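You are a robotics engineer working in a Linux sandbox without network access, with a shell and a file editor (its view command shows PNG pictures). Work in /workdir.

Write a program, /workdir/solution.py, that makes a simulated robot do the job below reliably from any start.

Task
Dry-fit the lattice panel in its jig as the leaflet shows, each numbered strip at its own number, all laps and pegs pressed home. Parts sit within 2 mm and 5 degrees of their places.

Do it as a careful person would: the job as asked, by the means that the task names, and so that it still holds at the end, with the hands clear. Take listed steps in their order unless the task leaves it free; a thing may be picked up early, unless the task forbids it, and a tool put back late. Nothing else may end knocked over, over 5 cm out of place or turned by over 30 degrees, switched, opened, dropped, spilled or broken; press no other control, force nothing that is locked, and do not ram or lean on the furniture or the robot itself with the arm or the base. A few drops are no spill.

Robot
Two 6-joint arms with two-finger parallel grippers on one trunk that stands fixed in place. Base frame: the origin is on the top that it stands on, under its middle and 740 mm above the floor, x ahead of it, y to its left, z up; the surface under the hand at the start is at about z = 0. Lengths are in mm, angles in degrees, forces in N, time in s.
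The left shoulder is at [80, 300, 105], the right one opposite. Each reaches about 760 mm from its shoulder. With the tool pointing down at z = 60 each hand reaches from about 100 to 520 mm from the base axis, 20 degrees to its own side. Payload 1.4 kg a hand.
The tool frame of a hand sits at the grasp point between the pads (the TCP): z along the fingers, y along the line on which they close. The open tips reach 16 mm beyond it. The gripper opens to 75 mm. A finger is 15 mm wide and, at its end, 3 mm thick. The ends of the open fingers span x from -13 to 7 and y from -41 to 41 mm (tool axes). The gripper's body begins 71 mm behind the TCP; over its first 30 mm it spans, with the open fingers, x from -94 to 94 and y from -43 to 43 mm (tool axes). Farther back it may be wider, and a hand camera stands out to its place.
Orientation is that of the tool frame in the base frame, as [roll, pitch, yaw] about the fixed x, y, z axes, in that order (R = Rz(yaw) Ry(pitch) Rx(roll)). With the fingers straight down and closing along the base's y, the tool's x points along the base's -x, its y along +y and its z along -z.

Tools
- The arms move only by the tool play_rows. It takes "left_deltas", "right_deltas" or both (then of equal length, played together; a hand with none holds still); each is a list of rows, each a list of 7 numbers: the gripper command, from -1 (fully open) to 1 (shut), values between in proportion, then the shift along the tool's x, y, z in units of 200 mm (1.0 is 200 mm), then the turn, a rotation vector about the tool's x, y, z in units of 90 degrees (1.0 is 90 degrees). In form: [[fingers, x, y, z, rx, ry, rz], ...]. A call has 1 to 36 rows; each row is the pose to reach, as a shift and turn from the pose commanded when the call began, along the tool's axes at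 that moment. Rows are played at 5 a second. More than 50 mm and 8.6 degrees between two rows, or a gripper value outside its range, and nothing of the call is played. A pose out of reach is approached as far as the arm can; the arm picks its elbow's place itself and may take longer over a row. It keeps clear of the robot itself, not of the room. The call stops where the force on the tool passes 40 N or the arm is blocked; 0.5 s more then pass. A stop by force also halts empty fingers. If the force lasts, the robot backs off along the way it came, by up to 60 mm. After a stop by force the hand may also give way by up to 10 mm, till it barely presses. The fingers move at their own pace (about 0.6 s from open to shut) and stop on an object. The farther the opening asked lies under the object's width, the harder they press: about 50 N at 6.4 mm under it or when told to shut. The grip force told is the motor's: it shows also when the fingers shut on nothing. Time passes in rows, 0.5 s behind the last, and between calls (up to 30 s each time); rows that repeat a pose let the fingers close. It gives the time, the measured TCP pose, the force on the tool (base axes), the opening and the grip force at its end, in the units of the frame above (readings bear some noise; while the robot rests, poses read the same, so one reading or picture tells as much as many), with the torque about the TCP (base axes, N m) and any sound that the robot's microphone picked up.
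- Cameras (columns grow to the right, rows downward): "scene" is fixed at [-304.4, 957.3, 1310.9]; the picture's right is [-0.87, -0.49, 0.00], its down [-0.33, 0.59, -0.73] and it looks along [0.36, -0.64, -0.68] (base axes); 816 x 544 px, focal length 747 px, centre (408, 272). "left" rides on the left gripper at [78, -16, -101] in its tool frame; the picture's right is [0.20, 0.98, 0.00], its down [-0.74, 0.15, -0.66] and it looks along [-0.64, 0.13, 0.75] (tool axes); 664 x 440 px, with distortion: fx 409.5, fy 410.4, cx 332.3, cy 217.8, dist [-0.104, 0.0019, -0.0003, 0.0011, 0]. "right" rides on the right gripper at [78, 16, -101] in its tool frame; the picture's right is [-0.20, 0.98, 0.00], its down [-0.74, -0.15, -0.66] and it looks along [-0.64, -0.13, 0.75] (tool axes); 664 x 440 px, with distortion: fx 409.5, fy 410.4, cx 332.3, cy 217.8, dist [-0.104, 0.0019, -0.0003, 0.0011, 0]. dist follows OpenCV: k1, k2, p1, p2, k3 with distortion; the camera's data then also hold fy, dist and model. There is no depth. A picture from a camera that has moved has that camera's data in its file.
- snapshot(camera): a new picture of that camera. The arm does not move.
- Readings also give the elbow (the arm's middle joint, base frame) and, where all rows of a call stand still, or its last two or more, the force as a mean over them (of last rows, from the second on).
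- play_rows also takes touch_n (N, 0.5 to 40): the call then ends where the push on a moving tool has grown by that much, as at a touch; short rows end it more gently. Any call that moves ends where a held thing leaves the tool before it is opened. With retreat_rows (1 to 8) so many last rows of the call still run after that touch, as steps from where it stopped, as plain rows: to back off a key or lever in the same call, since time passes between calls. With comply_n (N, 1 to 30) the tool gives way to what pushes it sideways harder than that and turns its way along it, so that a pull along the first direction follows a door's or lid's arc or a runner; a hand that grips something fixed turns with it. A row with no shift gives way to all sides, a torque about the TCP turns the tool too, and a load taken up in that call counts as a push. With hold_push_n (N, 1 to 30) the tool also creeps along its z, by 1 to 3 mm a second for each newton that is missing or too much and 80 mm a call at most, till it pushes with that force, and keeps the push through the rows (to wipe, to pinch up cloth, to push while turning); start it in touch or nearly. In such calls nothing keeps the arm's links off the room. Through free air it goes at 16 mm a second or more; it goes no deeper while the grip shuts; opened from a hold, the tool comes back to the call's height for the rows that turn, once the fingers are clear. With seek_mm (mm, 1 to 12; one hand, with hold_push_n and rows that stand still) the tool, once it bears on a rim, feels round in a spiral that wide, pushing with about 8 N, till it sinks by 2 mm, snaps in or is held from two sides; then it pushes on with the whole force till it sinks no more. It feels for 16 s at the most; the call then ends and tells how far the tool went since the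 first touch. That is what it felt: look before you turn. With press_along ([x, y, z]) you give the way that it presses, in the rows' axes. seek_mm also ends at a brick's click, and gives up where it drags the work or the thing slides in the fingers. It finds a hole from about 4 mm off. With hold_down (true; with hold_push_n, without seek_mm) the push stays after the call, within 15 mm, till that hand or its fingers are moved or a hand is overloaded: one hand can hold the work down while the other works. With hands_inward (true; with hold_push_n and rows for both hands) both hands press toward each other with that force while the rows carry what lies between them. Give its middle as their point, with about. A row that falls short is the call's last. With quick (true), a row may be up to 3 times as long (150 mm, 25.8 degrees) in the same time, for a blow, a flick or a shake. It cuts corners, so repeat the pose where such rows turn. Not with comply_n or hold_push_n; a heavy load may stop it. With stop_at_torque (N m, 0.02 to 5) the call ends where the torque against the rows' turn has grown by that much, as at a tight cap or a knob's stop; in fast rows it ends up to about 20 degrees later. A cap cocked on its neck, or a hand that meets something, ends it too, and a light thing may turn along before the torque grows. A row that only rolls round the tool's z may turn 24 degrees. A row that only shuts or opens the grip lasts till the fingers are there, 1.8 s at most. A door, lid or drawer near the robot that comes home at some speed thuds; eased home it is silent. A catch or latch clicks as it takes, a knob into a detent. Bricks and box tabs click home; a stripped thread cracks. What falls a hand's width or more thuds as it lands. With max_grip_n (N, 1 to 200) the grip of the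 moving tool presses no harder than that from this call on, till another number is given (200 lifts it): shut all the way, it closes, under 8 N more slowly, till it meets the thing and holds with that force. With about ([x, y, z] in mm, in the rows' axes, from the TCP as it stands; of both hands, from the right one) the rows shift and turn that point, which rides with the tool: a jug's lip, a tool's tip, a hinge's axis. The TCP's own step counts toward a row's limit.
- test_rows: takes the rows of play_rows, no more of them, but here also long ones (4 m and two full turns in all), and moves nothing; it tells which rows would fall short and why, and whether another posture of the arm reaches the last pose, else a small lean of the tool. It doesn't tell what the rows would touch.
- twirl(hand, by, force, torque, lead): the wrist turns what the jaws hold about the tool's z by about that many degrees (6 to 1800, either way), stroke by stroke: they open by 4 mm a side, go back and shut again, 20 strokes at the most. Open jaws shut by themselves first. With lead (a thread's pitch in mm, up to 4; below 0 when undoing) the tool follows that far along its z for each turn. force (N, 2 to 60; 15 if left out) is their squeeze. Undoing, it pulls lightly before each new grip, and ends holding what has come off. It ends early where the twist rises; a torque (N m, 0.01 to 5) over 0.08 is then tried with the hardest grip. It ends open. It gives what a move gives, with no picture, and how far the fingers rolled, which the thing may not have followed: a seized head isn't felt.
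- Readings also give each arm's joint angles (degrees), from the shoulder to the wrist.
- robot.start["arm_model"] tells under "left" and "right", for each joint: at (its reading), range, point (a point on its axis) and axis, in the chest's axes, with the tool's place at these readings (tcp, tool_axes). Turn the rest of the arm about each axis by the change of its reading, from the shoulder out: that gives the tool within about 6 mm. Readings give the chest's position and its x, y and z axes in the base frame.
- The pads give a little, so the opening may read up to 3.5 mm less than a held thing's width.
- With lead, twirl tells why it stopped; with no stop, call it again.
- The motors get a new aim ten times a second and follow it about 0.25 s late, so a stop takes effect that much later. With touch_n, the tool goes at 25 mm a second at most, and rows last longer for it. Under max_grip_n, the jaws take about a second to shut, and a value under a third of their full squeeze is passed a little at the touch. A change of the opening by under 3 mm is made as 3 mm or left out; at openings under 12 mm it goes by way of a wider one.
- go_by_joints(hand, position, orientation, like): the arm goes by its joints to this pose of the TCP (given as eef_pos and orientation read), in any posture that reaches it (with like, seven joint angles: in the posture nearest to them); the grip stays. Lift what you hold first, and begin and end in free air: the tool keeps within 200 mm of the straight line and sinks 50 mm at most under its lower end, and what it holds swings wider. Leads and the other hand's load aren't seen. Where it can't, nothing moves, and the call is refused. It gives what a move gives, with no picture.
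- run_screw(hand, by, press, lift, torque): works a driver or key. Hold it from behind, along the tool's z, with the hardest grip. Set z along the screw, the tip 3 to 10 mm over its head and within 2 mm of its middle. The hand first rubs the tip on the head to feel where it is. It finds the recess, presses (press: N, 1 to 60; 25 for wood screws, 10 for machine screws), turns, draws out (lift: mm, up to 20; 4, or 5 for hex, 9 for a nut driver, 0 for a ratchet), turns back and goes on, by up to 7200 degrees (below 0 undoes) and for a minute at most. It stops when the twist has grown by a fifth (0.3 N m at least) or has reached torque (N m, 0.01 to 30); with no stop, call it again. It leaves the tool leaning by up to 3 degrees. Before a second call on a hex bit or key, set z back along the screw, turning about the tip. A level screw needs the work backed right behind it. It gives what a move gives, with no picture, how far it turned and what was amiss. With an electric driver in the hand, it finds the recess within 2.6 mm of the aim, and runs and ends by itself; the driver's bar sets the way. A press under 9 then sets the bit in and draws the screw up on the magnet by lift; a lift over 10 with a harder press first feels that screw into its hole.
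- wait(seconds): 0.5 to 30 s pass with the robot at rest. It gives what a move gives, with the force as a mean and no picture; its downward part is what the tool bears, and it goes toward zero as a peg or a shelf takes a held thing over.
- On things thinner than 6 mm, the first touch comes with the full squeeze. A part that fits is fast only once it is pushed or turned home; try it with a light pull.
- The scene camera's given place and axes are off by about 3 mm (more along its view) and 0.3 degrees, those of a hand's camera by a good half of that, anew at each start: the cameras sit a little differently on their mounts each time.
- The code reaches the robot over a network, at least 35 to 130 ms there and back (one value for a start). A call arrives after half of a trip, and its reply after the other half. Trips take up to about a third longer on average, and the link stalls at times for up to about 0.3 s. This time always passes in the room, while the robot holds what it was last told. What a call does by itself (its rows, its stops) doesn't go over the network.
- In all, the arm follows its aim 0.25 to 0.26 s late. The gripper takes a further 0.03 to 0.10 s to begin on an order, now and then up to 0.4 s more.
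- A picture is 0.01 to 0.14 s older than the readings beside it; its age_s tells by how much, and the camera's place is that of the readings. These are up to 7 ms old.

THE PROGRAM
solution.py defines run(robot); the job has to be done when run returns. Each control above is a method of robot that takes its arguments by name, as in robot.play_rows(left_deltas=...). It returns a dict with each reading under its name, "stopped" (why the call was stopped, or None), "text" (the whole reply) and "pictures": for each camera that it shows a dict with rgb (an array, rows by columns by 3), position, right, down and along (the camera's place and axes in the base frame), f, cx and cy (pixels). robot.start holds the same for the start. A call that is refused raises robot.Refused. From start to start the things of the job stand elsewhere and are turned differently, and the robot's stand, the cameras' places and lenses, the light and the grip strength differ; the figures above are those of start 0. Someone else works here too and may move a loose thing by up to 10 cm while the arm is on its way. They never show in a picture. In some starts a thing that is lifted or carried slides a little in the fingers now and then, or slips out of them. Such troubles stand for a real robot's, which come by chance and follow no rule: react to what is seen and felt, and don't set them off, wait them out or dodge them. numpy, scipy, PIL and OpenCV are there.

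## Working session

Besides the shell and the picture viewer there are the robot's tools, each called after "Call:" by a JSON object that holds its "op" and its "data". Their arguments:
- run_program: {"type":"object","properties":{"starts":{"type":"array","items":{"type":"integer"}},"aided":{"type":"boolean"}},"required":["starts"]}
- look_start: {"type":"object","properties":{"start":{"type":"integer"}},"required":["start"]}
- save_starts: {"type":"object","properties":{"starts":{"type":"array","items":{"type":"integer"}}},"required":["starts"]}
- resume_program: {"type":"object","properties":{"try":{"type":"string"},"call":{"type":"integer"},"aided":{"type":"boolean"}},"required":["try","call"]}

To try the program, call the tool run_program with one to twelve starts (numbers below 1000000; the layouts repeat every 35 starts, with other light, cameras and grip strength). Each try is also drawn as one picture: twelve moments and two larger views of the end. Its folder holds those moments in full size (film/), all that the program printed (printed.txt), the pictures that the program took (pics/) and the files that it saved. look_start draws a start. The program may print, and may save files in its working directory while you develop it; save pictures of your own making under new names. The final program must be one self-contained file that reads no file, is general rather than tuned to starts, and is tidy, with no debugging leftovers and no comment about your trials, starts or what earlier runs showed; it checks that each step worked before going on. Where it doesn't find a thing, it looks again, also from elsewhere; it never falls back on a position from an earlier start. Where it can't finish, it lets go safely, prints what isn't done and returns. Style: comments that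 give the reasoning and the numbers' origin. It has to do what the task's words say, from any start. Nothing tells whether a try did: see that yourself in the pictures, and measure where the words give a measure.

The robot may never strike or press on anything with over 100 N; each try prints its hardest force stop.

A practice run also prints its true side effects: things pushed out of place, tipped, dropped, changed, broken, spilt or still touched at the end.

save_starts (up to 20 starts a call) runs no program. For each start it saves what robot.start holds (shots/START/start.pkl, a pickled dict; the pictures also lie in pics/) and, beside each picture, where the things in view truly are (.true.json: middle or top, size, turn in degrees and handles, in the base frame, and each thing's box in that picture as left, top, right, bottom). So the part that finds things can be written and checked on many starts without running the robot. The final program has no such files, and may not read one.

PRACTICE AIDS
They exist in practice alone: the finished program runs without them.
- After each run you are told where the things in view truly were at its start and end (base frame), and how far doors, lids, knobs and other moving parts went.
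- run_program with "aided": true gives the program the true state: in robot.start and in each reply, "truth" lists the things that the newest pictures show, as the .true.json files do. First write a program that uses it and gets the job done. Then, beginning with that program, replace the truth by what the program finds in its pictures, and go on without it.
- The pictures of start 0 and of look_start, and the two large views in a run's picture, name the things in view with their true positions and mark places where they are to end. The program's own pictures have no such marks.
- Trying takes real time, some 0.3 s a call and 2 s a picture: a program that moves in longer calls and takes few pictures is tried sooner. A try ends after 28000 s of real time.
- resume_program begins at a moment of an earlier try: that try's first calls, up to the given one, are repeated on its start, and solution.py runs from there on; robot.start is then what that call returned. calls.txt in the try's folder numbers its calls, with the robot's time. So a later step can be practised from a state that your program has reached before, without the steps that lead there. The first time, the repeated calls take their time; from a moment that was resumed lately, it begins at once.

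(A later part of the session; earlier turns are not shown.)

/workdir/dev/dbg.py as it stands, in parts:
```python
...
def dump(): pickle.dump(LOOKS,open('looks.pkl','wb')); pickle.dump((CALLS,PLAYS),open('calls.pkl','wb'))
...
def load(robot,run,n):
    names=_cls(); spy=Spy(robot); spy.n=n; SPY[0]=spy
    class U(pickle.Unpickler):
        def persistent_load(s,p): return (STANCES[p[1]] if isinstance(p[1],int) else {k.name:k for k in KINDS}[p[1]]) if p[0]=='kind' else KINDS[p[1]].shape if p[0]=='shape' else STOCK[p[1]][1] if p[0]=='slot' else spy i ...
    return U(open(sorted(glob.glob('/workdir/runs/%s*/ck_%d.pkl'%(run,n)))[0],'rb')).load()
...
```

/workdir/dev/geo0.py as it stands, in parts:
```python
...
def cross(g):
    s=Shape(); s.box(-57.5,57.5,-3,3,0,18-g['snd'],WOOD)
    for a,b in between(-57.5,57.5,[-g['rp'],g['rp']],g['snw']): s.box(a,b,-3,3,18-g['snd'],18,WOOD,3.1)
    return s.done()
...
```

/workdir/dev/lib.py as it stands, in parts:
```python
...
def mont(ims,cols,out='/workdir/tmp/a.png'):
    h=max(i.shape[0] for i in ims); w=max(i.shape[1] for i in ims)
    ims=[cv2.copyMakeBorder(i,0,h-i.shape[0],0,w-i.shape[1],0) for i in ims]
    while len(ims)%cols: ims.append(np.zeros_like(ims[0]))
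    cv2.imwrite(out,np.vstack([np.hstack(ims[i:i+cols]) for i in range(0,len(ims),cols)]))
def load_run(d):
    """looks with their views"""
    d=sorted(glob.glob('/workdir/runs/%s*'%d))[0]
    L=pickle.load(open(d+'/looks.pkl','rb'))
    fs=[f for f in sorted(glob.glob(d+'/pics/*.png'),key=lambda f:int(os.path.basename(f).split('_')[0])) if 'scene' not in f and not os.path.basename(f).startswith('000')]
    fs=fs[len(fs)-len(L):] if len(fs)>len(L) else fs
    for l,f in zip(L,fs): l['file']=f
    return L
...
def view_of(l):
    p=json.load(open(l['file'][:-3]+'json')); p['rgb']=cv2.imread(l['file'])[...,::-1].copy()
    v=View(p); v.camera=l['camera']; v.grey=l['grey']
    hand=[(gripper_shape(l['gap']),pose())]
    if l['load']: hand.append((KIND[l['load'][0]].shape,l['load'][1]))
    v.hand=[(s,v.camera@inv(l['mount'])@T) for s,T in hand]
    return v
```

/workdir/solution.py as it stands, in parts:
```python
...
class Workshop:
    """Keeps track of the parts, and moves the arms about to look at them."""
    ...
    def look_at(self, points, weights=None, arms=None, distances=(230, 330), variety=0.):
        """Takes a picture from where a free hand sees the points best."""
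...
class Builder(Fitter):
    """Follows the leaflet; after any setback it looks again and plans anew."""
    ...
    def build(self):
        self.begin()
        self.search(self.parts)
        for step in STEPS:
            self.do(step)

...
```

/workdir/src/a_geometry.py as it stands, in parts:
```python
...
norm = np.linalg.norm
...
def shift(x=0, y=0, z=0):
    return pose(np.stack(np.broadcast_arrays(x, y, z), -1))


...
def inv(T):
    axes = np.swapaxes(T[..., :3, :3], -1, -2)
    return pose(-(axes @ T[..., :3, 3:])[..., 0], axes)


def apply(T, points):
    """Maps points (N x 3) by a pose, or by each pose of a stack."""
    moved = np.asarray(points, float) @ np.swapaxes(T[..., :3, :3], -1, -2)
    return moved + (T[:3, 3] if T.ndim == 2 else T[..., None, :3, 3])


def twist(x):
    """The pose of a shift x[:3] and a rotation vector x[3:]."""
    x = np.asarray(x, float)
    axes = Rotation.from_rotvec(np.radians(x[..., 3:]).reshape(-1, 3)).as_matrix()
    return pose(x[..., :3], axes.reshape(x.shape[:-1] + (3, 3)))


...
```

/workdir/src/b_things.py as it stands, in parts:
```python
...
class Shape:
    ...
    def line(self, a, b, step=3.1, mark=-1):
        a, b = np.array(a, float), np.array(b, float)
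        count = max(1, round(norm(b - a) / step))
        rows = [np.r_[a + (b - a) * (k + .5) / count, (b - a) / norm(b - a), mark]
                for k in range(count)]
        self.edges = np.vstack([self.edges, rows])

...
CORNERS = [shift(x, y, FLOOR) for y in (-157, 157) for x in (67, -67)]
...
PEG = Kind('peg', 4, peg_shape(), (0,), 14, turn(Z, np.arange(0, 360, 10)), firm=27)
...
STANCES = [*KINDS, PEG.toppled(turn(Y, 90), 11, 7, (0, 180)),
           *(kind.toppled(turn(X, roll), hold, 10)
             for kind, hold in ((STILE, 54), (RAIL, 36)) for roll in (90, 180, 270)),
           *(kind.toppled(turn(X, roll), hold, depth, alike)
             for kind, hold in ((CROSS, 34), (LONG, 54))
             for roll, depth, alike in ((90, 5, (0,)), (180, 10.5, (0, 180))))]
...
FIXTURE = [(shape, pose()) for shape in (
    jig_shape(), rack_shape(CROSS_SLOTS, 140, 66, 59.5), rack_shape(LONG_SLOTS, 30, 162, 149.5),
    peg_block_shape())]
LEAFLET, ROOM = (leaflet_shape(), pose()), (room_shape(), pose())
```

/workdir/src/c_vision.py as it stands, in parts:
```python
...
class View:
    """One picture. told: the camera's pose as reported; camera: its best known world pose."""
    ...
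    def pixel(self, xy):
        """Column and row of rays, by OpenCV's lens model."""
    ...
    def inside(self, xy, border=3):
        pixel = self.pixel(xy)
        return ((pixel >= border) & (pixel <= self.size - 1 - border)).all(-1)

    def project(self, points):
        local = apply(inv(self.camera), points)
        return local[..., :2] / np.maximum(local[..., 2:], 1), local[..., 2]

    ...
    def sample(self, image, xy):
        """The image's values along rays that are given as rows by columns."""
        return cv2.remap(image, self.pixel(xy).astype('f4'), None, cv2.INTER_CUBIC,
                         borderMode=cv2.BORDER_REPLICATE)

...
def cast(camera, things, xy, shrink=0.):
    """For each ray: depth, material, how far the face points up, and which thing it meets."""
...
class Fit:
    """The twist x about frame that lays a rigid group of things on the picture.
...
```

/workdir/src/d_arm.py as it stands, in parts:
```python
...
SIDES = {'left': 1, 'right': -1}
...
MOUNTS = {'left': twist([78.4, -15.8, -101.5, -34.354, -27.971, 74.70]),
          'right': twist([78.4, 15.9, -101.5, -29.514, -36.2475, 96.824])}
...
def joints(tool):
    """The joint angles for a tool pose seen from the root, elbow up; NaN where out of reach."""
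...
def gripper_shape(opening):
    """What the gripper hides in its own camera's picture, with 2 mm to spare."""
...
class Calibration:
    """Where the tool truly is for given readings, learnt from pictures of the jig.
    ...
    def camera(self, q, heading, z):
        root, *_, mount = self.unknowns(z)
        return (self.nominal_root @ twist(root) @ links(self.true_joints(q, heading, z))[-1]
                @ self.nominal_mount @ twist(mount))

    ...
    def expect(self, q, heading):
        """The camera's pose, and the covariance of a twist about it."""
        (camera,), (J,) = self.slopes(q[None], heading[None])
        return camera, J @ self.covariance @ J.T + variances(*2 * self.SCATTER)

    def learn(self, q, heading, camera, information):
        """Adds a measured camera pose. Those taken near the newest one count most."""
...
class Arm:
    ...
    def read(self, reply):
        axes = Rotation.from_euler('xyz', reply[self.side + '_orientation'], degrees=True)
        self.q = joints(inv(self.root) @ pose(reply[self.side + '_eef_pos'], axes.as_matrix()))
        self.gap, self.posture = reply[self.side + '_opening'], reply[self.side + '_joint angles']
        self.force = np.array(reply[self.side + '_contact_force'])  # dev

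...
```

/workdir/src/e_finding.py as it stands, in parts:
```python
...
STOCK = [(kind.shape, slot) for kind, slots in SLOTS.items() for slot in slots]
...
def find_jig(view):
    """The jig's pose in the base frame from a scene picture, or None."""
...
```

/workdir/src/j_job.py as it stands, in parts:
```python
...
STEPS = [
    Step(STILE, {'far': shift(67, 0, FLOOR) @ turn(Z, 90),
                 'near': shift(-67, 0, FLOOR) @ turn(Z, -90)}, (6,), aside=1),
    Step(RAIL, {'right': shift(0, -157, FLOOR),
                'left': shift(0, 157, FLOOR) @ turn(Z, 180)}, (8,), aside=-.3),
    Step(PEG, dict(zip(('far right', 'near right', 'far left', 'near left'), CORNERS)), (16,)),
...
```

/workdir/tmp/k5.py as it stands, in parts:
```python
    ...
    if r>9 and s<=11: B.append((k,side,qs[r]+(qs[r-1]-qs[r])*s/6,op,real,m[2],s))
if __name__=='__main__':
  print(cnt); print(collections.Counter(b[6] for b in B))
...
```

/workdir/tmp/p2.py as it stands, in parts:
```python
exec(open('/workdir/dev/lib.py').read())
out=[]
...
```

View /workdir/tmp/a.png

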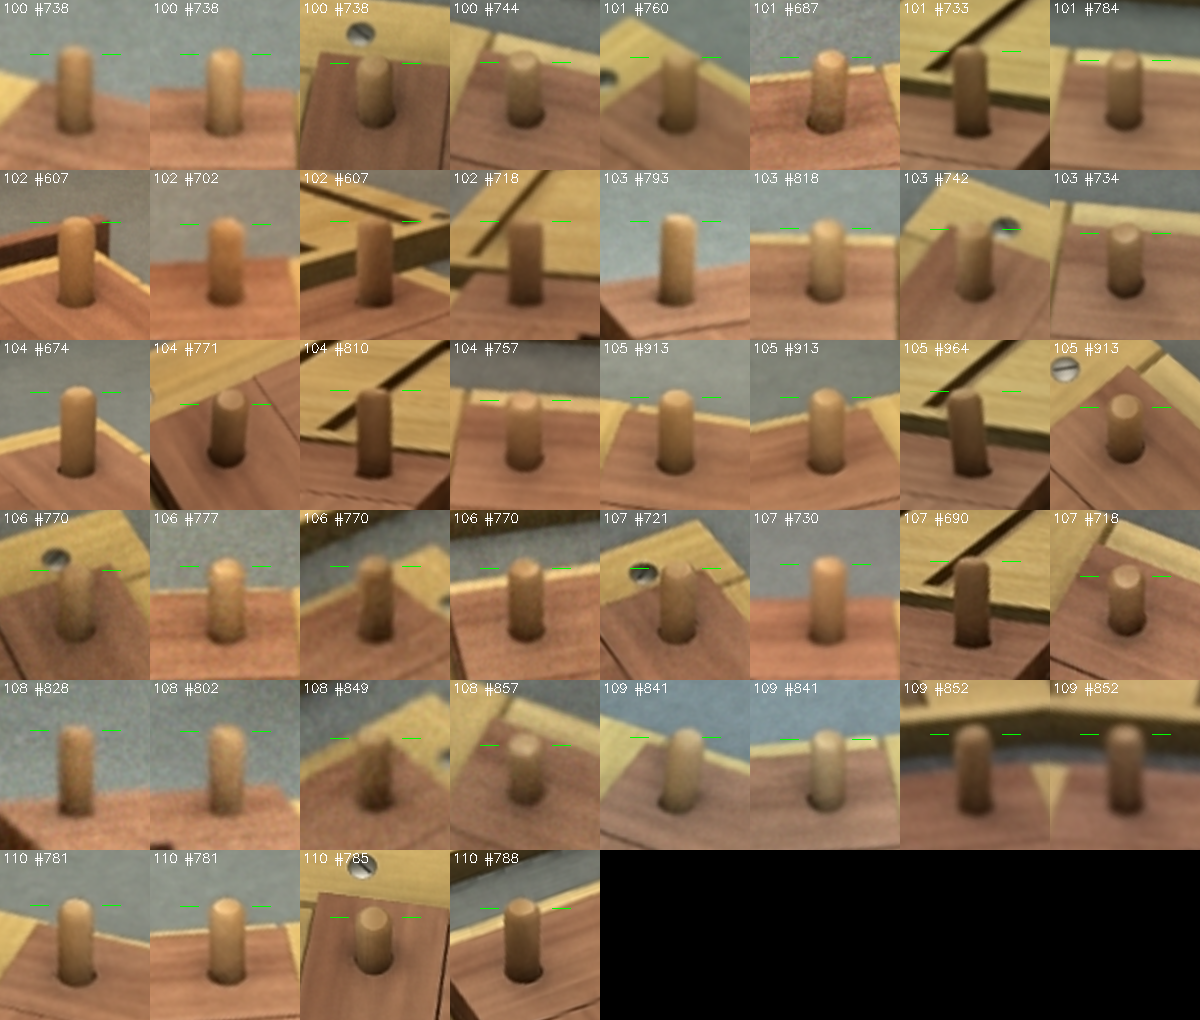

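View /workdir/runs/038_start111/film.png

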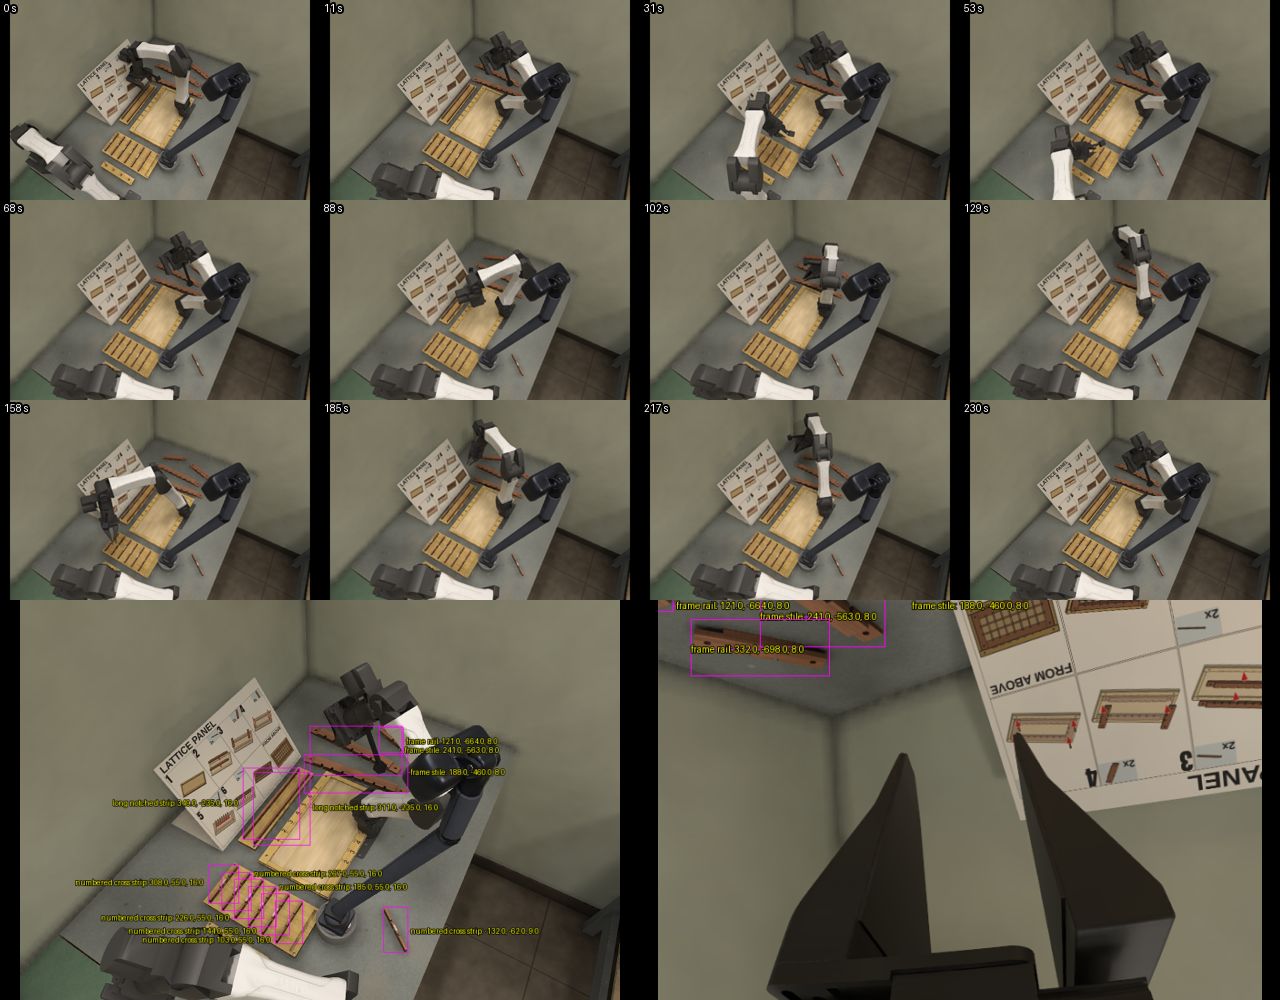

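```bash
cd /workdir && cat dev/lib.py | head -40; cat > dev/tilt.py <<'E'
# usage: tilt.py RUN START K -> tmp/a.png : peg K in many late pictures, with the upright nominal outline
exec(open('/workdir/dev/lib.py').read())
import pickle
def pic(f):
    p=json.load(open(f[:-3]+'json')); p['rgb']=cv2.imread(f)[...,::-1].copy(); return View(p)
def anchored(d,count=70):
    fs=sorted(glob.glob(d+'/pics/*.png'),key=lambda f:int(os.path.basename(f).split('_')[0]))
    hands=[f for f in fs if 'scene' not in f and '/000_' not in f]
    if len(hands)<60: return []
    base=inv(find_jig(pic([f for f in fs if 'scene' in f][1])))
    roots={s:shift(60,300*k,105) for s,k in SIDES.items()}
    cal={s:Calibration(base@roots[s],MOUNTS[s]) for s in SIDES}
    frame=[(st.kind.shape,T) for st in STEPS[:2] for T in st.places.values()]
    pegs=[(PEG.shape,T) for T in CORNERS]
    def anchor(f,marks,others):
        s='left' if 'left' in f else 'right'; v=pic(f); c=cal[s]
        q=joints(inv(roots[s])@v.told@inv(MOUNTS[s])); cam,doubt=c.expect(q,np.zeros(6)); v.camera=cam
        v.hand=[(gripper_shape(12),cam@inv(c.mount))]
        fit=Fit(v,marks,others+[LEAFLET]+v.hand,cam,doubt*(4 if len(c.sightings)>1 else 1))
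        if fit.share>.45 and fit.count>(80 if c.sightings else 200):
            v.camera=cam@inv(twist(fit.x)); c.learn(q,np.zeros(6),v.camera,fit.information); v.name=os.path.basename(f)[:-4]; return v
    for f in hands[:12]: anchor(f,FIXTURE,STOCK)
    return [v for v in (anchor(f,FIXTURE+frame,pegs) for f in hands[::-1][:count]) if v is not None]
def crop(v,T,S=6,W=150,H=200):
    P=apply(T,[(0,0,16),(0,0,35),(0,0,42),(7,7,35),(-7,-7,35),(7,-7,35),(-7,7,35)]); xy,dep=v.project(P)
    if not v.inside(xy,8).all() or dep.min()<50 or (cast(v.camera,v.hand,xy)[0]<dep).any(): return None
    px=v.pixel(xy); q=norm(px[1]-px[0])/19
    c=T[:3,3]+(0,0,26); z=c-v.camera[:3,3]; z/=norm(z); x=np.cross(z,(0,0,1)); x/=norm(x)
    u,w=np.meshgrid((np.arange(W)-W/2)/S,(np.arange(H)-H/2)/S)
    im=np.ascontiguousarray(v.sample(v.rgb,v.project(c+u[...,None]*x+w[...,None]*np.array([0,0,-1.]))[0]))
    return q,im,x,z
if __name__=='__main__' and len(sys.argv)>3:
    d=glob.glob('/workdir/runs/%s_start%s'%tuple(sys.argv[1:3]))[0]; T=CORNERS[int(sys.argv[3])]
    cs=[(c,v.name) for v in anchored(d) if (c:=crop(v,T))]
    cs.sort(key=lambda c:-c[0][0]); ims=[]
    for (q,im,x,z),n in cs[:16]:
        im=(im[...,::-1]*200/np.percentile(im,98)).clip(0,255).astype('u1').copy()
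        for s in (-4,4):
            for y0,y1 in ((20,40),(175,195)): cv2.line(im,(75+6*s,y0),(75+6*s,y1),(0,255,0))
        cv2.putText(im,'%s az%d'%(n,np.degrees(np.arctan2(x[1],x[0]))),(2,12),0,.4,(255,255,255)); ims.append(im)
    mont(ims,8)
E
OMP_NUM_THREADS=1 python3 dev/tilt.py 038 105 2
```

```text
import glob, pickle, json, sys, time, os
for _f in sorted(glob.glob('/workdir/src/[a-z]_*.py')): exec(compile(open(_f).read(),_f,'exec'))
np.set_printoptions(precision=2, suppress=True, linewidth=200)
JIG=pickle.load(open('/workdir/tmp/jig.pkl','rb'))
def draw(view,fits,scale=2,rot=True):
    im=cv2.resize(view.rgb[...,::-1].astype('u1'),None,fx=scale,fy=scale,interpolation=cv2.INTER_CUBIC)
    for f in fits:
        if not f.count: continue
        for p,w in zip(view.pixel(f.edges.xy),f.weights):
            cv2.circle(im,tuple(np.rint(((p+.5)*scale-.5)*16).astype(int)),18,(0,255,0) if w>.4 else (0,200,255) if w>.1 else (255,0,255),-1,cv2.LINE_AA,4)
    return cv2.rotate(im,cv2.ROTATE_180) if rot else im
def mont(ims,cols,out='/workdir/tmp/a.png'):
    h=max(i.shape[0] for i in ims); w=max(i.shape[1] for i in ims)
    ims=[cv2.copyMakeBorder(i,0,h-i.shape[0],0,w-i.shape[1],0) for i in ims]
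    while len(ims)%cols: ims.append(np.zeros_like(ims[0]))
    cv2.imwrite(out,np.vstack([np.hstack(ims[i:i+cols]) for i in range(0,len(ims),cols)]))
def load_run(d):
    """looks with their views"""
    d=sorted(glob.glob('/workdir/runs/%s*'%d))[0]
    L=pickle.load(open(d+'/looks.pkl','rb'))
    fs=[f for f in sorted(glob.glob(d+'/pics/*.png'),key=lambda f:int(os.path.basename(f).split('_')[0])) if 'scene' not in f and not os.path.basename(f).startswith('000')]
    fs=fs[len(fs)-len(L):] if len(fs)>len(L) else fs
    for l,f in zip(L,fs): l['file']=f
    return L
KIND={k.name:k for k in KINDS}
def view_of(l):
    p=json.load(open(l['file'][:-3]+'json')); p['rgb']=cv2.imread(l['file'])[...,::-1].copy()
    v=View(p); v.camera=l['camera']; v.grey=l['grey']
    hand=[(gripper_shape(l['gap']),pose())]
    if l['load']: hand.append((KIND[l['load'][0]].shape,l['load'][1]))
    v.hand=[(s,v.camera@inv(l['mount'])@T) for s,T in hand]
    return v
```

View /workdir/tmp/a.png

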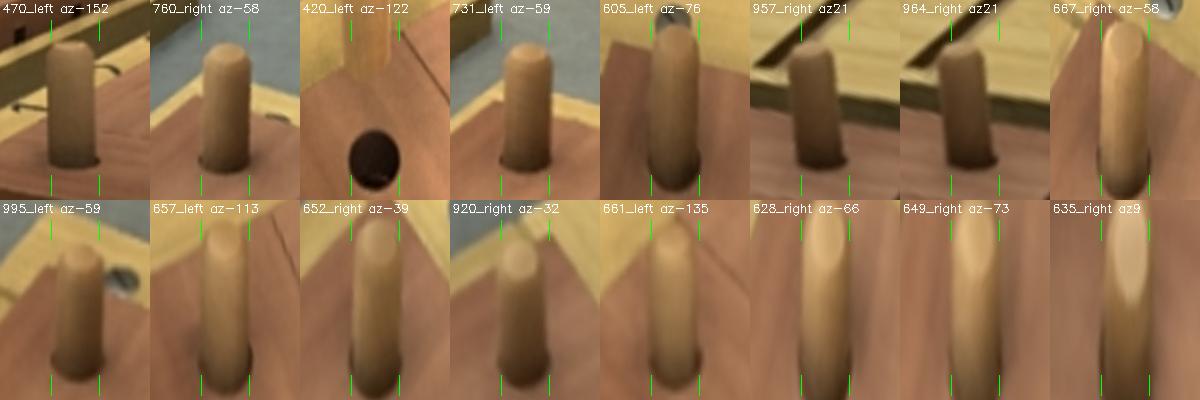

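```bash
cd /workdir && ls shots/3 shots/3/pics; python3 - <<'E'
import json,glob
for f in glob.glob('/workdir/shots/3/pics/*.true.json')[:3]:
    d=json.load(open(f))
    L=d if isinstance(d,list) else d.get('things',d)
    for t in L:
        if 'peg' in json.dumps(t): print(json.dumps(t)); break
E
ls runs | tr '\n' ' ' | tail -c 1200
```

```text
shots/3:
pics
start.pkl

shots/3/pics:
000_left.json
000_left.png
000_left.true.json
000_right.json
000_right.png
000_right.true.json
000_scene.json
000_scene.png
000_scene.true.json
{"name": "corner peg", "centre": [267.0, 420.0, 23.0], "size": [8.0, 8.0, 35.0], "yaw": -90.0, "tilt": 0, "foot_top_z": [5.0, 40.0], "box": [260, 478, 267, 488]}
{"name": "corner peg", "centre": [267.0, 420.0, 23.0], "size": [8.0, 8.0, 35.0], "yaw": -90.0, "tilt": 0, "foot_top_z": [5.0, 40.0]}
{"name": "corner peg", "centre": [267.0, 420.0, 23.0], "size": [8.0, 8.0, 35.0], "yaw": -90.0, "tilt": 0, "foot_top_z": [5.0, 40.0]}
art3 012_start3 013_start3 014_start3 015_start3 016_start3 017_start3 018_start3 019_start3 020_start3 021_start3 022_start3 023_start3 024_start0 024_start1 024_start3 024_start4 026_start0 026_start17 026_start4 027_start10 027_start12 027_start13 027_start2 027_start21 027_start23 027_start5 027_start7 027_start8 027_start9 028_start6 029_start2 029_start22 029_start3 030_start2 030_start22 030_start4 031_start14 031_start15 031_start16 031_start18 031_start19 031_start21 031_start23 031_start4 032_start21 033_start14 033_start19 033_start21 033_start23 034_start20 034_start24 034_start25 034_start26 034_start27 034_start28 034_start29 034_start30 034_start31 034_start32 034_start33 034_start34 035_start35 035_start36 035_start37 035_start38 035_start39 035_start40 035_start42 035_start43 036_start44 036_start45 036_start47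 036_start48 036_start50 036_start51 036_start52 036_start53 037_start54 037_start55 037_start56 037_start58 037_start59 037_start60 037_start61 037_start62 037_start63 037_start64 037_start65 037_start66 038_start100 038_start101 038_start102 038_start103 038_start104 038_start105 038_start106 038_start107 038_start108 038_start109 038_start110 038_start111 
```

```bash
cd /workdir && cat dev/dbg.py dev/xlib.py dev/x1.py dev/build.sh; grep -l '"tilt": [1-9]' -r runs shots 2>/dev/null | head; ls runs/037_start66
```

```text
# ---- dev only ----
import pickle, time, traceback, io, glob, os
np.set_printoptions(precision=2, suppress=True, linewidth=200)
class Spy:
    def __init__(s, robot): s.r=robot; s.start=robot.start; s.Refused=robot.Refused; s.n=0; s.pics=0; s.truth=None; s.clock=0; s.rows=[]
    def __getattr__(s, name):
        def call(**kw):
            s.n+=1; rep=getattr(s.r,name)(**kw); s.last=rep; s.clock=rep.get('clock',s.clock)
            CALLS.append((s.n,name,kw,{k:v for k,v in rep.items() if k not in ('pictures','text','truth')}))
            if name=='snapshot': s.pics+=1; s.truth=rep.get('truth')
            odd=[l for l in rep['text'].split('\n') if l.strip() and not l.startswith(('left_','right_','chest','clock','left j','right j'))]
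            if name!='snapshot' and (rep.get('stopped') or any(w in rep['text'] for w in ('out of reach','sound','heard','click','thud')) or 'seek_mm' in kw): print('  !',s.n,odd)
            return rep
        return call
SPY=[None]; CALLS=[]; PLAYS=[]
_play=Arm.play
def play(self,aims):
    try: _play(self,aims)
    finally: PLAYS.append(dict(n=SPY[0].n,side=self.side,aims=np.array(aims),q=self.q,plan=self.plan,force=self.force,joints=np.array(SPY[0].last[self.side+'_joint angles']),pos=np.array(SPY[0].last[self.side+'_eef_pos']),load=bool(self.load)))
Arm.play=play
def trace(*a):
    flush()
    if TRACE: print('   ',SPY[0].n,*[round(float(x),2) if isinstance(x,(float,np.floating)) else x for x in a])
TRACE=True
LOOKS=[]
_Fit=Fit
class Fit(_Fit):
    last=None
    def __init__(s,*a): super().__init__(*a); Fit.last=s
_look=Workshop.look
def look(self,arm):
    v=_look(self,arm); f=Fit.last
    if VERBOSE or (f.count>50 and not v.anchored): print('    %d look'%self.robot.n,arm.side,f.x,round(f.share,2),f.count)
    LOOKS.append(dict(n=self.robot.n,side=arm.side,camera=v.camera,q=arm.q,aim=arm.aim,heading=arm.heading,gap=arm.gap,anchored=v.anchored,info=f.information,mount=arm.calibration.mount,load=arm.load and (arm.load[0].kind.name,arm.load[1]),grey=v.grey,
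        parts=[(STANCES.index(p.kind),p.pose,p.fitted) for p in self.parts],truth=self.robot.truth,base=self.base))
    return v
Workshop.look=look
VERBOSE=False
def listing(w):
    for p in w.parts: print('  ',p.kind.name,None if p.pose is None else untwist(p.pose),p.number or '','fitted' if p.fitted else '')
def dump(): pickle.dump(LOOKS,open('looks.pkl','wb')); pickle.dump((CALLS,PLAYS),open('calls.pkl','wb'))
# checkpoints
def _cls(): return {c.__name__:c for c in globals().values() if isinstance(c,type) and c.__module__==Part.__module__}
def save(w):
    names=_cls()
    class P(pickle.Pickler):
        def persistent_id(s,o):
            if isinstance(o,Kind): return ('kind',STANCES.index(o))
            if isinstance(o,Shape) and any(o is k.shape for k in KINDS): return ('shape',[k.shape for k in KINDS].index(o))
            if isinstance(o,np.ndarray) and any(o is T for _,T in STOCK): return ('slot',[o is T for _,T in STOCK].index(True))
            if isinstance(o,Spy): return ('robot',)
            if isinstance(o,type) and o.__name__ in names: return ('class',o.__name__)
    keep={}
    for k,v in w.views.items():
        keep[k]=dict(v.__dict__)
        for a in ('rgb','ycc','hue'): v.__dict__.pop(a,None)
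        v.hand=[]
    b=w.__dict__.pop('begin',None)
    with open('ck_%d.pkl'%w.robot.n,'wb') as f: P(f).dump(w)
    for k,v in w.views.items(): v.__dict__.update(keep[k])
def load(robot,run,n):
    names=_cls(); spy=Spy(robot); spy.n=n; SPY[0]=spy
    class U(pickle.Unpickler):
        def persistent_load(s,p): return (STANCES[p[1]] if isinstance(p[1],int) else {k.name:k for k in KINDS}[p[1]]) if p[0]=='kind' else KINDS[p[1]].shape if p[0]=='shape' else STOCK[p[1]][1] if p[0]=='slot' else spy if p[0]=='robot' else names[p[1]]
    return U(open(sorted(glob.glob('/workdir/runs/%s*/ck_%d.pkl'%(run,n)))[0],'rb')).load()
def fresh(robot,cls):
    SPY[0]=Spy(robot); return cls(SPY[0])
NOTES=[]
def note(tag,o):
    if tag=='' and NOTES: flush()
    NOTES.append(tag+'%.1f,%.1f,%.1f'%tuple(o[:3]))
def flush():
    if NOTES: print('    sink',len(NOTES),' '.join(NOTES)); NOTES.clear()
def checkpoint(w):
    flush(); save(w); print('ck',w.robot.n,'t',round(w.robot.clock))
def guarded(w,f):
    try: f()
    except Exception: traceback.print_exc()
    flush(); dump()
    print('END calls',w.robot.n,'pics',w.robot.pics,'cpu',round(time.process_time()))
def resumed(robot,run,n):
    w=load(robot,run,n); w.__class__=Builder; w.__dict__.setdefault('setbacks',0)
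    w.begin=lambda: None
    return w
def run(robot, job=None):
    w=fresh(robot,Builder)
    import sys
    real=sys.stdout; buf=io.StringIO(); sys.stdout=buf
    def whole():
        try: (job or Builder.build)(w)
        except Trouble as t: print('Giving up:',t)
        finally: w.finish()
    try: guarded(w,whole)
    finally: sys.stdout=real
    open('log.txt','w').write(buf.getvalue())
    L=buf.getvalue().split('\n')
    print('\n'.join(l[:130] for l in L if l.startswith(('Setback','Trying','END','Trace','  File','Not done','Giving')) or 'Error' in l or 'DROPPED' in l or 'tamped' in l)[-1200:])
#!/bin/bash
# usage: dev/build.sh [dev files to append]  -> solution.py
cd /workdir; cat src/[a-z]_*.py "$@" > solution.py; python3 -m py_compile solution.py && rm -rf __pycache__
calls.pkl
calls.txt
ck_114.pkl
ck_141.pkl
ck_153.pkl
ck_183.pkl
ck_212.pkl
ck_226.pkl
ck_258.pkl
ck_300.pkl
ck_332.pkl
ck_358.pkl
ck_437.pkl
ck_464.pkl
ck_489.pkl
ck_519.pkl
ck_547.pkl
ck_576.pkl
ck_604.pkl
ck_630.pkl
ck_651.pkl
ck_677.pkl
ck_68.pkl
ck_705.pkl
ck_91.pkl
film
film.png
log.txt
looks.pkl
pics
printed.txt
solution.py
```

```bash
cd /workdir && cat > dev/x9.py <<'E'
# aided: logs the true tilt of fitted parts (the program itself doesn't use it)
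TRUTHS=[]
_look2=Workshop.look
def look2(self,arm):
    v=_look2(self,arm)
    TRUTHS.append((self.robot.n,self.robot.truth))
    return v
Workshop.look=look2
_run=run
def run(robot):
    def job(w):
        Builder.build(w)
        for T in CORNERS:
            try: w.look_at(apply(T,[(0,0,20),(0,0,35)]),distances=(150,200))
            except Trouble: pass
    _run(robot,job)
    pickle.dump(TRUTHS,open('truths.pkl','wb'))
E
dev/build.sh dev/dbg.py dev/xlib.py dev/x1.py dev/x9.py
```

```text
(no output)
```

Call:
{"op": "run_program", "data": {"starts": [105,109,21,19], "aided": true}}

```text
start 105: the program ran to its end; ended at 1539 s after 788 calls; force stops 0; side effects: none; picture: runs/039_start105/film.png
truly, at the start (base frame, mm): frame stile middle [369.0, -467.0, 8.0], turned 3.0 degrees; frame rail middle [231.0, -585.0, 8.0], turned 168.0 degrees; frame stile middle [518.0, -535.0, 8.0], turned 0.0 degrees; frame rail middle [445.0, -674.0, 8.0], turned -120.0 degrees; numbered cross strip middle [96.0, 164.0, 9.0], turned 19.0 degrees; numbered cross strip middle [253.0, 105.0, 16.0], turned -90.0 degrees; numbered cross strip middle [294.0, 105.0, 16.0], turned -90.0 degrees; numbered cross strip middle [335.0, 105.0, 16.0], turned -90.0 degrees; numbered cross strip middle [376.0, 105.0, 16.0], turned -90.0 degrees; numbered cross strip middle [434.0, 194.0, 9.0], turned 174.0 degrees; numbered cross strip middle [458.0, 105.0, 16.0], turned -90.0 degrees; long notched strip middle [461.0, -185.0, 16.0], turned -90.0 degrees; long notched strip middle [499.0, -185.0, 16.0], turned -90.0 degrees; corner peg middle [267.0, 220.0, 23.0], turned -90.0 degrees; corner peg middle [312.0, 220.0, 23.0], turned -90.0 degrees; corner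 peg middle [357.0, 220.0, 23.0], turned -90.0 degrees
truly, at the end (base frame, mm): frame stile middle [377.0, -185.0, 20.0], turned 90.0 degrees; frame rail middle [310.0, -342.0, 20.0], turned 0.0 degrees; frame stile middle [243.0, -185.0, 20.0], turned -90.0 degrees; frame rail middle [309.0, -28.0, 20.0], turned 180.0 degrees; numbered cross strip middle [310.0, -185.0, 21.0], turned 0.0 degrees; numbered cross strip middle [310.0, -77.0, 21.0], turned -180.0 degrees; numbered cross strip middle [310.0, -257.0, 21.0], turned -180.0 degrees; numbered cross strip middle [310.0, -149.0, 21.0], turned -180.0 degrees; numbered cross strip middle [310.0, -293.0, 21.0], turned -180.0 degrees; numbered cross strip middle [310.0, -113.0, 21.0], turned -180.0 degrees; numbered cross strip middle [310.0, -221.0, 21.0], turned -180.0 degrees; long notched strip middle [328.0, -185.0, 21.0], turned -90.0 degrees; long notched strip middle [291.0, -185.0, 21.0], turned -90.0 degrees; corner peg middle [377.0, -342.0, 30.0], turned -141.0 degrees; corner peg middle [242.0, -342.0, 30.0], turned 149.0 degrees; corner peg middle [376.0, -28.0, 30.0], turned -131.0 degrees
    413 tamped peg 0 -0.86
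    424 tamped peg 0 -0.3
END calls 788 pics 113 cpu 103

start 109: the program ran to its end; ended at 1711 s after 877 calls; force stops 0; side effects: none; picture: runs/039_start109/film.png
truly, at the start (base frame, mm): frame stile middle [170.0, -106.0, 8.0], turned -2.0 degrees; frame rail middle [228.0, -333.0, 8.0], turned 129.0 degrees; frame stile middle [298.0, -176.0, 8.0], turned -176.0 degrees; frame rail middle [381.0, -292.0, 8.0], turned 137.0 degrees; numbered cross strip middle [126.0, 455.0, 9.0], turned 129.0 degrees; numbered cross strip middle [253.0, 405.0, 16.0], turned -90.0 degrees; numbered cross strip middle [294.0, 405.0, 16.0], turned -90.0 degrees; numbered cross strip middle [335.0, 405.0, 16.0], turned -90.0 degrees; numbered cross strip middle [376.0, 405.0, 16.0], turned -90.0 degrees; numbered cross strip middle [417.0, 405.0, 16.0], turned -90.0 degrees; numbered cross strip middle [590.0, 442.0, 9.0], turned -89.0 degrees; long notched strip middle [461.0, 115.0, 16.0], turned -90.0 degrees; long notched strip middle [499.0, 115.0, 16.0], turned -90.0 degrees; corner peg middle [267.0, 520.0, 23.0], turned -90.0 degrees; corner peg middle [312.0, 520.0, 23.0], turned -90.0 degrees; corner peg middle [357.0, 520.0, 23.0], turned -90.0 degrees
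truly, at the end (base frame, mm): frame stile middle [377.0, 115.0, 20.0], turned 90.0 degrees; frame rail middle [310.0, -42.0, 20.0], turned 0.0 degrees; frame stile middle [243.0, 115.0, 20.0], turned -90.0 degrees; frame rail middle [310.0, 272.0, 20.0], turned 180.0 degrees; numbered cross strip middle [310.0, 115.0, 21.0], turned 0.0 degrees; numbered cross strip middle [310.0, 223.0, 21.0], turned 180.0 degrees; numbered cross strip middle [310.0, 43.0, 21.0], turned 180.0 degrees; numbered cross strip middle [310.0, 151.0, 21.0], turned 180.0 degrees; numbered cross strip middle [310.0, 7.0, 21.0], turned 180.0 degrees; numbered cross strip middle [310.0, 187.0, 21.0], turned 180.0 degrees; numbered cross strip middle [310.0, 79.0, 21.0], turned 180.0 degrees; long notched strip middle [328.0, 115.0, 21.0], turned -90.0 degrees; long notched strip middle [291.0, 116.0, 21.0], turned -90.0 degrees; corner peg middle [243.0, 273.0, 30.0], turned -110.0 degrees
Setback: stopped in row 20 (left hand): the held thing left the tool; the commanded pose is now the measured one.
    79 DROPPED stile [ 53.6  -36.51  48.37  -0.46  -0.22  76.75]
    275 tamped stile -138.4 -0.21
    455 tamped peg 0 0.35
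    466 tamped peg 0 -0.89
    479 tamped peg 0 -0.05
Setback: stopped in row 7 (left hand): the held thing left the tool; the commanded pose is now the measured one.
    792 DROPPED long strip [187.62   1.09  34.03   0.43  -0.02  90.06]
END calls 877 pics 129 cpu 117

start 21: the program ran to its end; ended at 1579 s after 788 calls; force stops 0; side effects: none; picture: runs/039_start21/film.png
truly, at the start (base frame, mm): frame stile middle [271.0, -441.0, 8.0], turned 1.0 degrees; frame rail middle [40.0, -544.0, 8.0], turned 76.0 degrees; frame stile middle [264.0, -504.0, 8.0], turned 0.0 degrees; frame rail middle [352.0, -662.0, 8.0], turned -128.0 degrees; numbered cross strip middle [-75.0, -68.0, 9.0], turned 96.0 degrees; numbered cross strip middle [67.0, -40.0, 9.0], turned 84.0 degrees; numbered cross strip middle [232.0, 13.0, 9.0], turned -177.0 degrees; numbered cross strip middle [235.0, 105.0, 16.0], turned -90.0 degrees; numbered cross strip middle [276.0, 105.0, 16.0], turned -90.0 degrees; numbered cross strip middle [317.0, 105.0, 16.0], turned -90.0 degrees; numbered cross strip middle [358.0, 105.0, 16.0], turned -90.0 degrees; long notched strip middle [361.0, -185.0, 16.0], turned -90.0 degrees; long notched strip middle [399.0, -185.0, 16.0], turned -90.0 degrees; corner peg middle [167.0, 220.0, 23.0], turned -90.0 degrees; corner peg middle [212.0, 220.0, 23.0], turned -90.0 degrees; corner peg middle [257.0, 220.0, 23.0], turned -90.0 degrees
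truly, at the end (base frame, mm): frame stile middle [277.0, -185.0, 20.0], turned 90.0 degrees; frame rail middle [210.0, -342.0, 20.0], turned 0.0 degrees; frame stile middle [143.0, -185.0, 20.0], turned -90.0 degrees; frame rail middle [210.0, -28.0, 20.0], turned -180.0 degrees; numbered cross strip middle [210.0, -185.0, 21.0], turned 0.0 degrees; numbered cross strip middle [210.0, -77.0, 21.0], turned -180.0 degrees; numbered cross strip middle [210.0, -257.0, 21.0], turned -180.0 degrees; numbered cross strip middle [210.0, -149.0, 21.0], turned -180.0 degrees; numbered cross strip middle [210.0, -293.0, 21.0], turned -180.0 degrees; numbered cross strip middle [210.0, -113.0, 21.0], turned -180.0 degrees; numbered cross strip middle [210.0, -221.0, 21.0], turned -180.0 degrees; long notched strip middle [228.0, -185.0, 21.0], turned -90.0 degrees; long notched strip middle [192.0, -186.0, 21.0], turned -90.0 degrees; corner peg middle [142.0, -28.0, 30.0], turned -160.0 degrees; corner peg middle [277.0, -342.0, 30.0], turned -133.0 degrees; corner peg middle [277.0, -28.0, 30.0], turned -132.0 degrees
Trying again, as the rail has caught on a stile.
    435 tamped peg 0 -1.45
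END calls 788 pics 111 cpu 117

start 19: the program ran to its end; ended at 1561 s after 844 calls; force stops 0; side effects: none; picture: runs/039_start19/film.png
truly, at the start (base frame, mm): frame stile middle [234.0, -476.0, 8.0], turned 8.0 degrees; frame rail middle [95.0, -698.0, 8.0], turned -57.0 degrees; frame stile middle [351.0, -555.0, 8.0], turned -2.0 degrees; frame rail middle [430.0, -678.0, 8.0], turned 80.0 degrees; numbered cross strip middle [59.0, 113.0, 9.0], turned 154.0 degrees; numbered cross strip middle [203.0, 55.0, 16.0], turned -90.0 degrees; numbered cross strip middle [244.0, 55.0, 16.0], turned -90.0 degrees; numbered cross strip middle [285.0, 55.0, 16.0], turned -90.0 degrees; numbered cross strip middle [326.0, 55.0, 16.0], turned -90.0 degrees; numbered cross strip middle [367.0, 55.0, 16.0], turned -90.0 degrees; numbered cross strip middle [408.0, 55.0, 16.0], turned -90.0 degrees; long notched strip middle [411.0, -235.0, 16.0], turned -90.0 degrees; long notched strip middle [449.0, -235.0, 16.0], turned -90.0 degrees; corner peg middle [217.0, 170.0, 23.0], turned -90.0 degrees; corner peg middle [262.0, 170.0, 23.0], turned -90.0 degrees; corner peg middle [307.0, 170.0, 23.0], turned -90.0 degrees
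truly, at the end (base frame, mm): frame stile middle [327.0, -235.0, 20.0], turned 90.0 degrees; frame rail middle [259.0, -392.0, 20.0], turned 0.0 degrees; frame stile middle [193.0, -235.0, 20.0], turned -90.0 degrees; frame rail middle [260.0, -78.0, 20.0], turned 180.0 degrees; numbered cross strip middle [259.0, -235.0, 21.0], turned 0.0 degrees; numbered cross strip middle [259.0, -127.0, 21.0], turned -180.0 degrees; numbered cross strip middle [259.0, -307.0, 21.0], turned -180.0 degrees; numbered cross strip middle [259.0, -199.0, 21.0], turned -180.0 degrees; numbered cross strip middle [259.0, -343.0, 21.0], turned -180.0 degrees; numbered cross strip middle [259.0, -163.0, 21.0], turned -180.0 degrees; numbered cross strip middle [259.0, -271.0, 21.0], turned -180.0 degrees; long notched strip middle [278.0, -235.0, 21.0], turned -90.0 degrees; long notched strip middle [241.0, -235.0, 21.0], turned -90.0 degrees; corner peg middle [326.0, -392.0, 30.0], turned 175.0 degrees; corner peg middle [192.0, -392.0, 30.0], turned 137.0 degrees; corner peg middle [192.0, -78.0, 30.0], turned -129.0 degrees
    135 tamped stile 138.4 1.81
Trying again, as the rail has caught on a stile.
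    255 tamped rail -66.4 9.27
    267 tamped rail 66.4 2.67
Trying again, as the rail has caught on a stile.
    528 tamped peg 0 0.34
END calls 844 pics 108 cpu 90
```

```bash
cd /workdir && cat > tmp/tl.py <<'E'
import pickle,glob,sys,numpy as np
JIG=pickle.load(open('/workdir/tmp/jig.pkl','rb'))
for d in sorted(glob.glob('/workdir/runs/%s_*'%sys.argv[1]),key=lambda d:int(d.split('start')[1])):
    s=int(d.split('start')[1]); T=pickle.load(open(d+'/truths.pkl','rb')); c=np.array(JIG[s%35][:2],float)
    H={}
    for n,tr in T:
        if not tr: continue
        if isinstance(tr,dict): tr=sum((v for v in tr.values() if isinstance(v,list)),[])
        for t in tr:
            if t.get('name')=='corner peg' and t['centre'][2]<33:
                p=np.array(t['centre'][:2])-c
                if abs(abs(p[0])-67)<5 and abs(abs(p[1])-157)<5:
                    k=('F' if p[0]>0 else 'N')+('L' if p[1]>0 else 'R'); e=(t['tilt'],int(p[0]-np.sign(p[0])*67),int(p[1]-np.sign(p[1])*157))
                    h=H.setdefault(k,[])
                    if not h or h[-1][1]!=e: h.append((n,e))
    print(s)
    for k in sorted(H): print('  ',k,' '.join('%d:%s(%d,%d)'%(n,*e) for n,e in H[k]))
E
python3 tmp/tl.py 039
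```

```text
19
   FL 458:1(0,0) 784:1(-1,1) 812:1(-1,0)
   FR 389:2(-1,0) 596:2(0,0) 663:2(-1,0) 698:2(0,0) 815:2(-1,0)
   NL 484:0(0,0) 784:0(-1,0)
   NR 422:0(-1,0) 698:0(0,0) 812:0(-1,0)
21
   FL 388:0(0,0)
   FR 310:2(-1,0) 333:2(0,0)
   NL 388:0(-1,0) 525:0(0,0) 720:0(-1,0)
   NR 333:0(0,-1) 616:0(0,0) 747:0(0,-1)
105
   FL 347:1(0,1) 373:1(0,0) 719:1(-1,0)
   FR 288:1(0,0) 321:1(-1,0) 463:1(0,0)
   NR 321:1(-1,0) 517:1(0,0) 719:1(-1,0)
109
   FL 389:1(-1,0) 612:1(0,0) 786:1(-1,1) 832:1(0,0)
   FR 327:2(0,1) 473:6(-1,-1) 612:6(0,-1) 786:6(-1,-1)
   NL 843:0(0,1)
   NR 363:0(-1,1) 473:0(-1,0) 612:0(0,1) 638:0(0,0) 786:0(-1,0)
```

```bash
cd /workdir
grep -n "tamped\|seating\|plan.*peg" runs/039_start109/log.txt | cut -c1-200
cat > tmp/pd.py <<'E'
# collects, per run, the looks that show fitted pegs
exec(open('/workdir/dev/lib.py').read())
def peg_looks(d):
    L=load_run(d); out=[]
    for l in L:
        P=[(STANCES[k],T,f) for k,T,f in l['parts'] if T is not None]
        if not l['anchored'] or not any(k is PEG and f for k,T,f in P): continue
        v=view_of(l)
        for j,C in enumerate(CORNERS):
            me=[T for k,T,f in P if k is PEG and f and norm(T[:3,3]-C[:3,3])<5]
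            if not me: continue
            others=FIXTURE+[LEAFLET]+[(k.shape,T) for k,T,f in P if T is not me[0]]+v.hand
            pts=apply(C,[(0,0,18),(0,0,35),(0,0,40),(6,6,33),(-6,-6,33),(6,-6,33),(-6,6,33)]); xy,dep=v.project(pts)
            if not v.inside(xy,6).all() or dep.min()<50 or (cast(v.camera,others,xy)[0]<dep).any(): continue
            out.append((j,l['n'],v,others))
    return out
def rect(v,C,S=6,W=150,H=200):
    c=C[:3,3]+(0,0,27); z=c-v.camera[:3,3]; z/=norm(z); x=np.cross(z,(0,0,1)); x/=norm(x); y=np.cross(z,x)
    u,w=np.meshgrid((np.arange(W)-W/2)/S,(np.arange(H)-H/2)/S)
    im=np.ascontiguousarray(v.sample(v.rgb,v.project(c+u[...,None]*x+w[...,None]*y)[0])[...,::-1])
    im=(im*200/np.percentile(im,98)).clip(0,255).astype('u1')
    def to(p):
        r=p-v.camera[:3,3]; r=r*(norm(c-v.camera[:3,3])/(r@z))[...,None]; return np.stack([W/2+r@x*S,H/2+r@y*S],-1)
    return im,to
E
cat > tmp/p1.py <<'E'
exec(open('/workdir/tmp/pd.py').read())
ims=[]
for j,n,v,o in peg_looks(sys.argv[1]):
    if j!=int(sys.argv[2]): continue
    im,to=rect(v,CORNERS[j]); e=v.camera[:3,3]-CORNERS[j][:3,3]-(0,0,27)
    cv2.putText(im,'%d d%d el%d az%d'%(n,norm(e),np.degrees(np.arcsin(e[2]/norm(e))),np.degrees(np.arctan2(e[1],e[0]))),(2,12),0,.38,(255,255,255)); ims.append(im)
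mont(ims[:24],8)
E
OMP_NUM_THREADS=1 python3 tmp/p1.py 039_start109 0
```

```text
24:    146 seating st[0.1 0.2]0.3 st[ 0.1 -0.2]0.7
25:    146 seating
55:    266 seating st[1.5 0.1]0.8 st[ 0.1 -0. ]0.6 ra[-0.3 -0.3]0.3 ra[-0.1 -0.1]0.5
56:    275 tamped stile -138.4 -0.21
58:    295 seating st[-0.2  0.4]0.7
60:    295 plan 1.49 peg left [ -1.79   0.    37.71   0.   170.     0.  ] [-42.5 405.    5.    0.    0.    0. ] -> goal [  67. -157.   12.    0.    0.    0.]
67:    324 plan 1.07 peg left [ -1.79   0.    37.71   0.   170.     0.  ] [  2.5 405.    5.    0.    0.    0. ] -> goal [ -67. -157.   12.    0.    0.    0.]
74:    360 plan 1.03 peg left [ -1.79   0.    37.71   0.   170.     0.  ] [ 47.5 405.    5.    0.    0.    0. ] -> goal [ 67. 157.  12.   0.   0.   0.]
81:    386 plan 1.13 peg left [ -1.79   0.    37.71   0.   170.     0.  ] [ 92.5 405.    5.    0.    0.    0. ] -> goal [-67. 157.  12.   0.   0.   0.]
88:    444 seating st[-0.2 -0.2]0.3 st[-0.2  0.1]0.3 ra[-0.2  0. ]0.3 ra[-0.1 -0.3]0.1 pe[4. 4.]1.4 pe[0.2 0.2]0.6 pe[0. 0.]4.2 pe[0. 0.]4.2
89:    455 tamped peg 0 0.35
90:    466 tamped peg 0 -0.89
91:    479 tamped peg 0 -0.05
92:    481 seating
157:    755 seating st[-2.  -0.6]0.5 st[ 0.2 -0.4]0.5 ra[-0.7 -0.6]0.4 ra[-1.   0.3]0.2 cr[-0.5 -0.1]0.4 cr[-0.2 -0.1]0.5 cr[-0.2 -0.2]0.4 cr[-0.2 -0.3]0.4 cr[-0.2 -0.5]0.6 cr[-0.1  0.1]0.4 cr[-0.2 -0
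158:    755 seating
181:    860 seating st[-0.4 -0.2]0.2 st[-0.2  0. ]0.3 ra[-0.3  0.2]0.2 ra[-0.5  0.4]0.3 cr[ 0.1 -0.2]0.3 cr[-0.2 -0.2]0.1 cr[ 0.2 -0. ]0.3 cr[0.2 0.4]2.0 cr[ 0.1 -0.2]0.2 cr[ 0.2 -0.2]0.2 cr[-0.2  0. 
182:    860 seating
```

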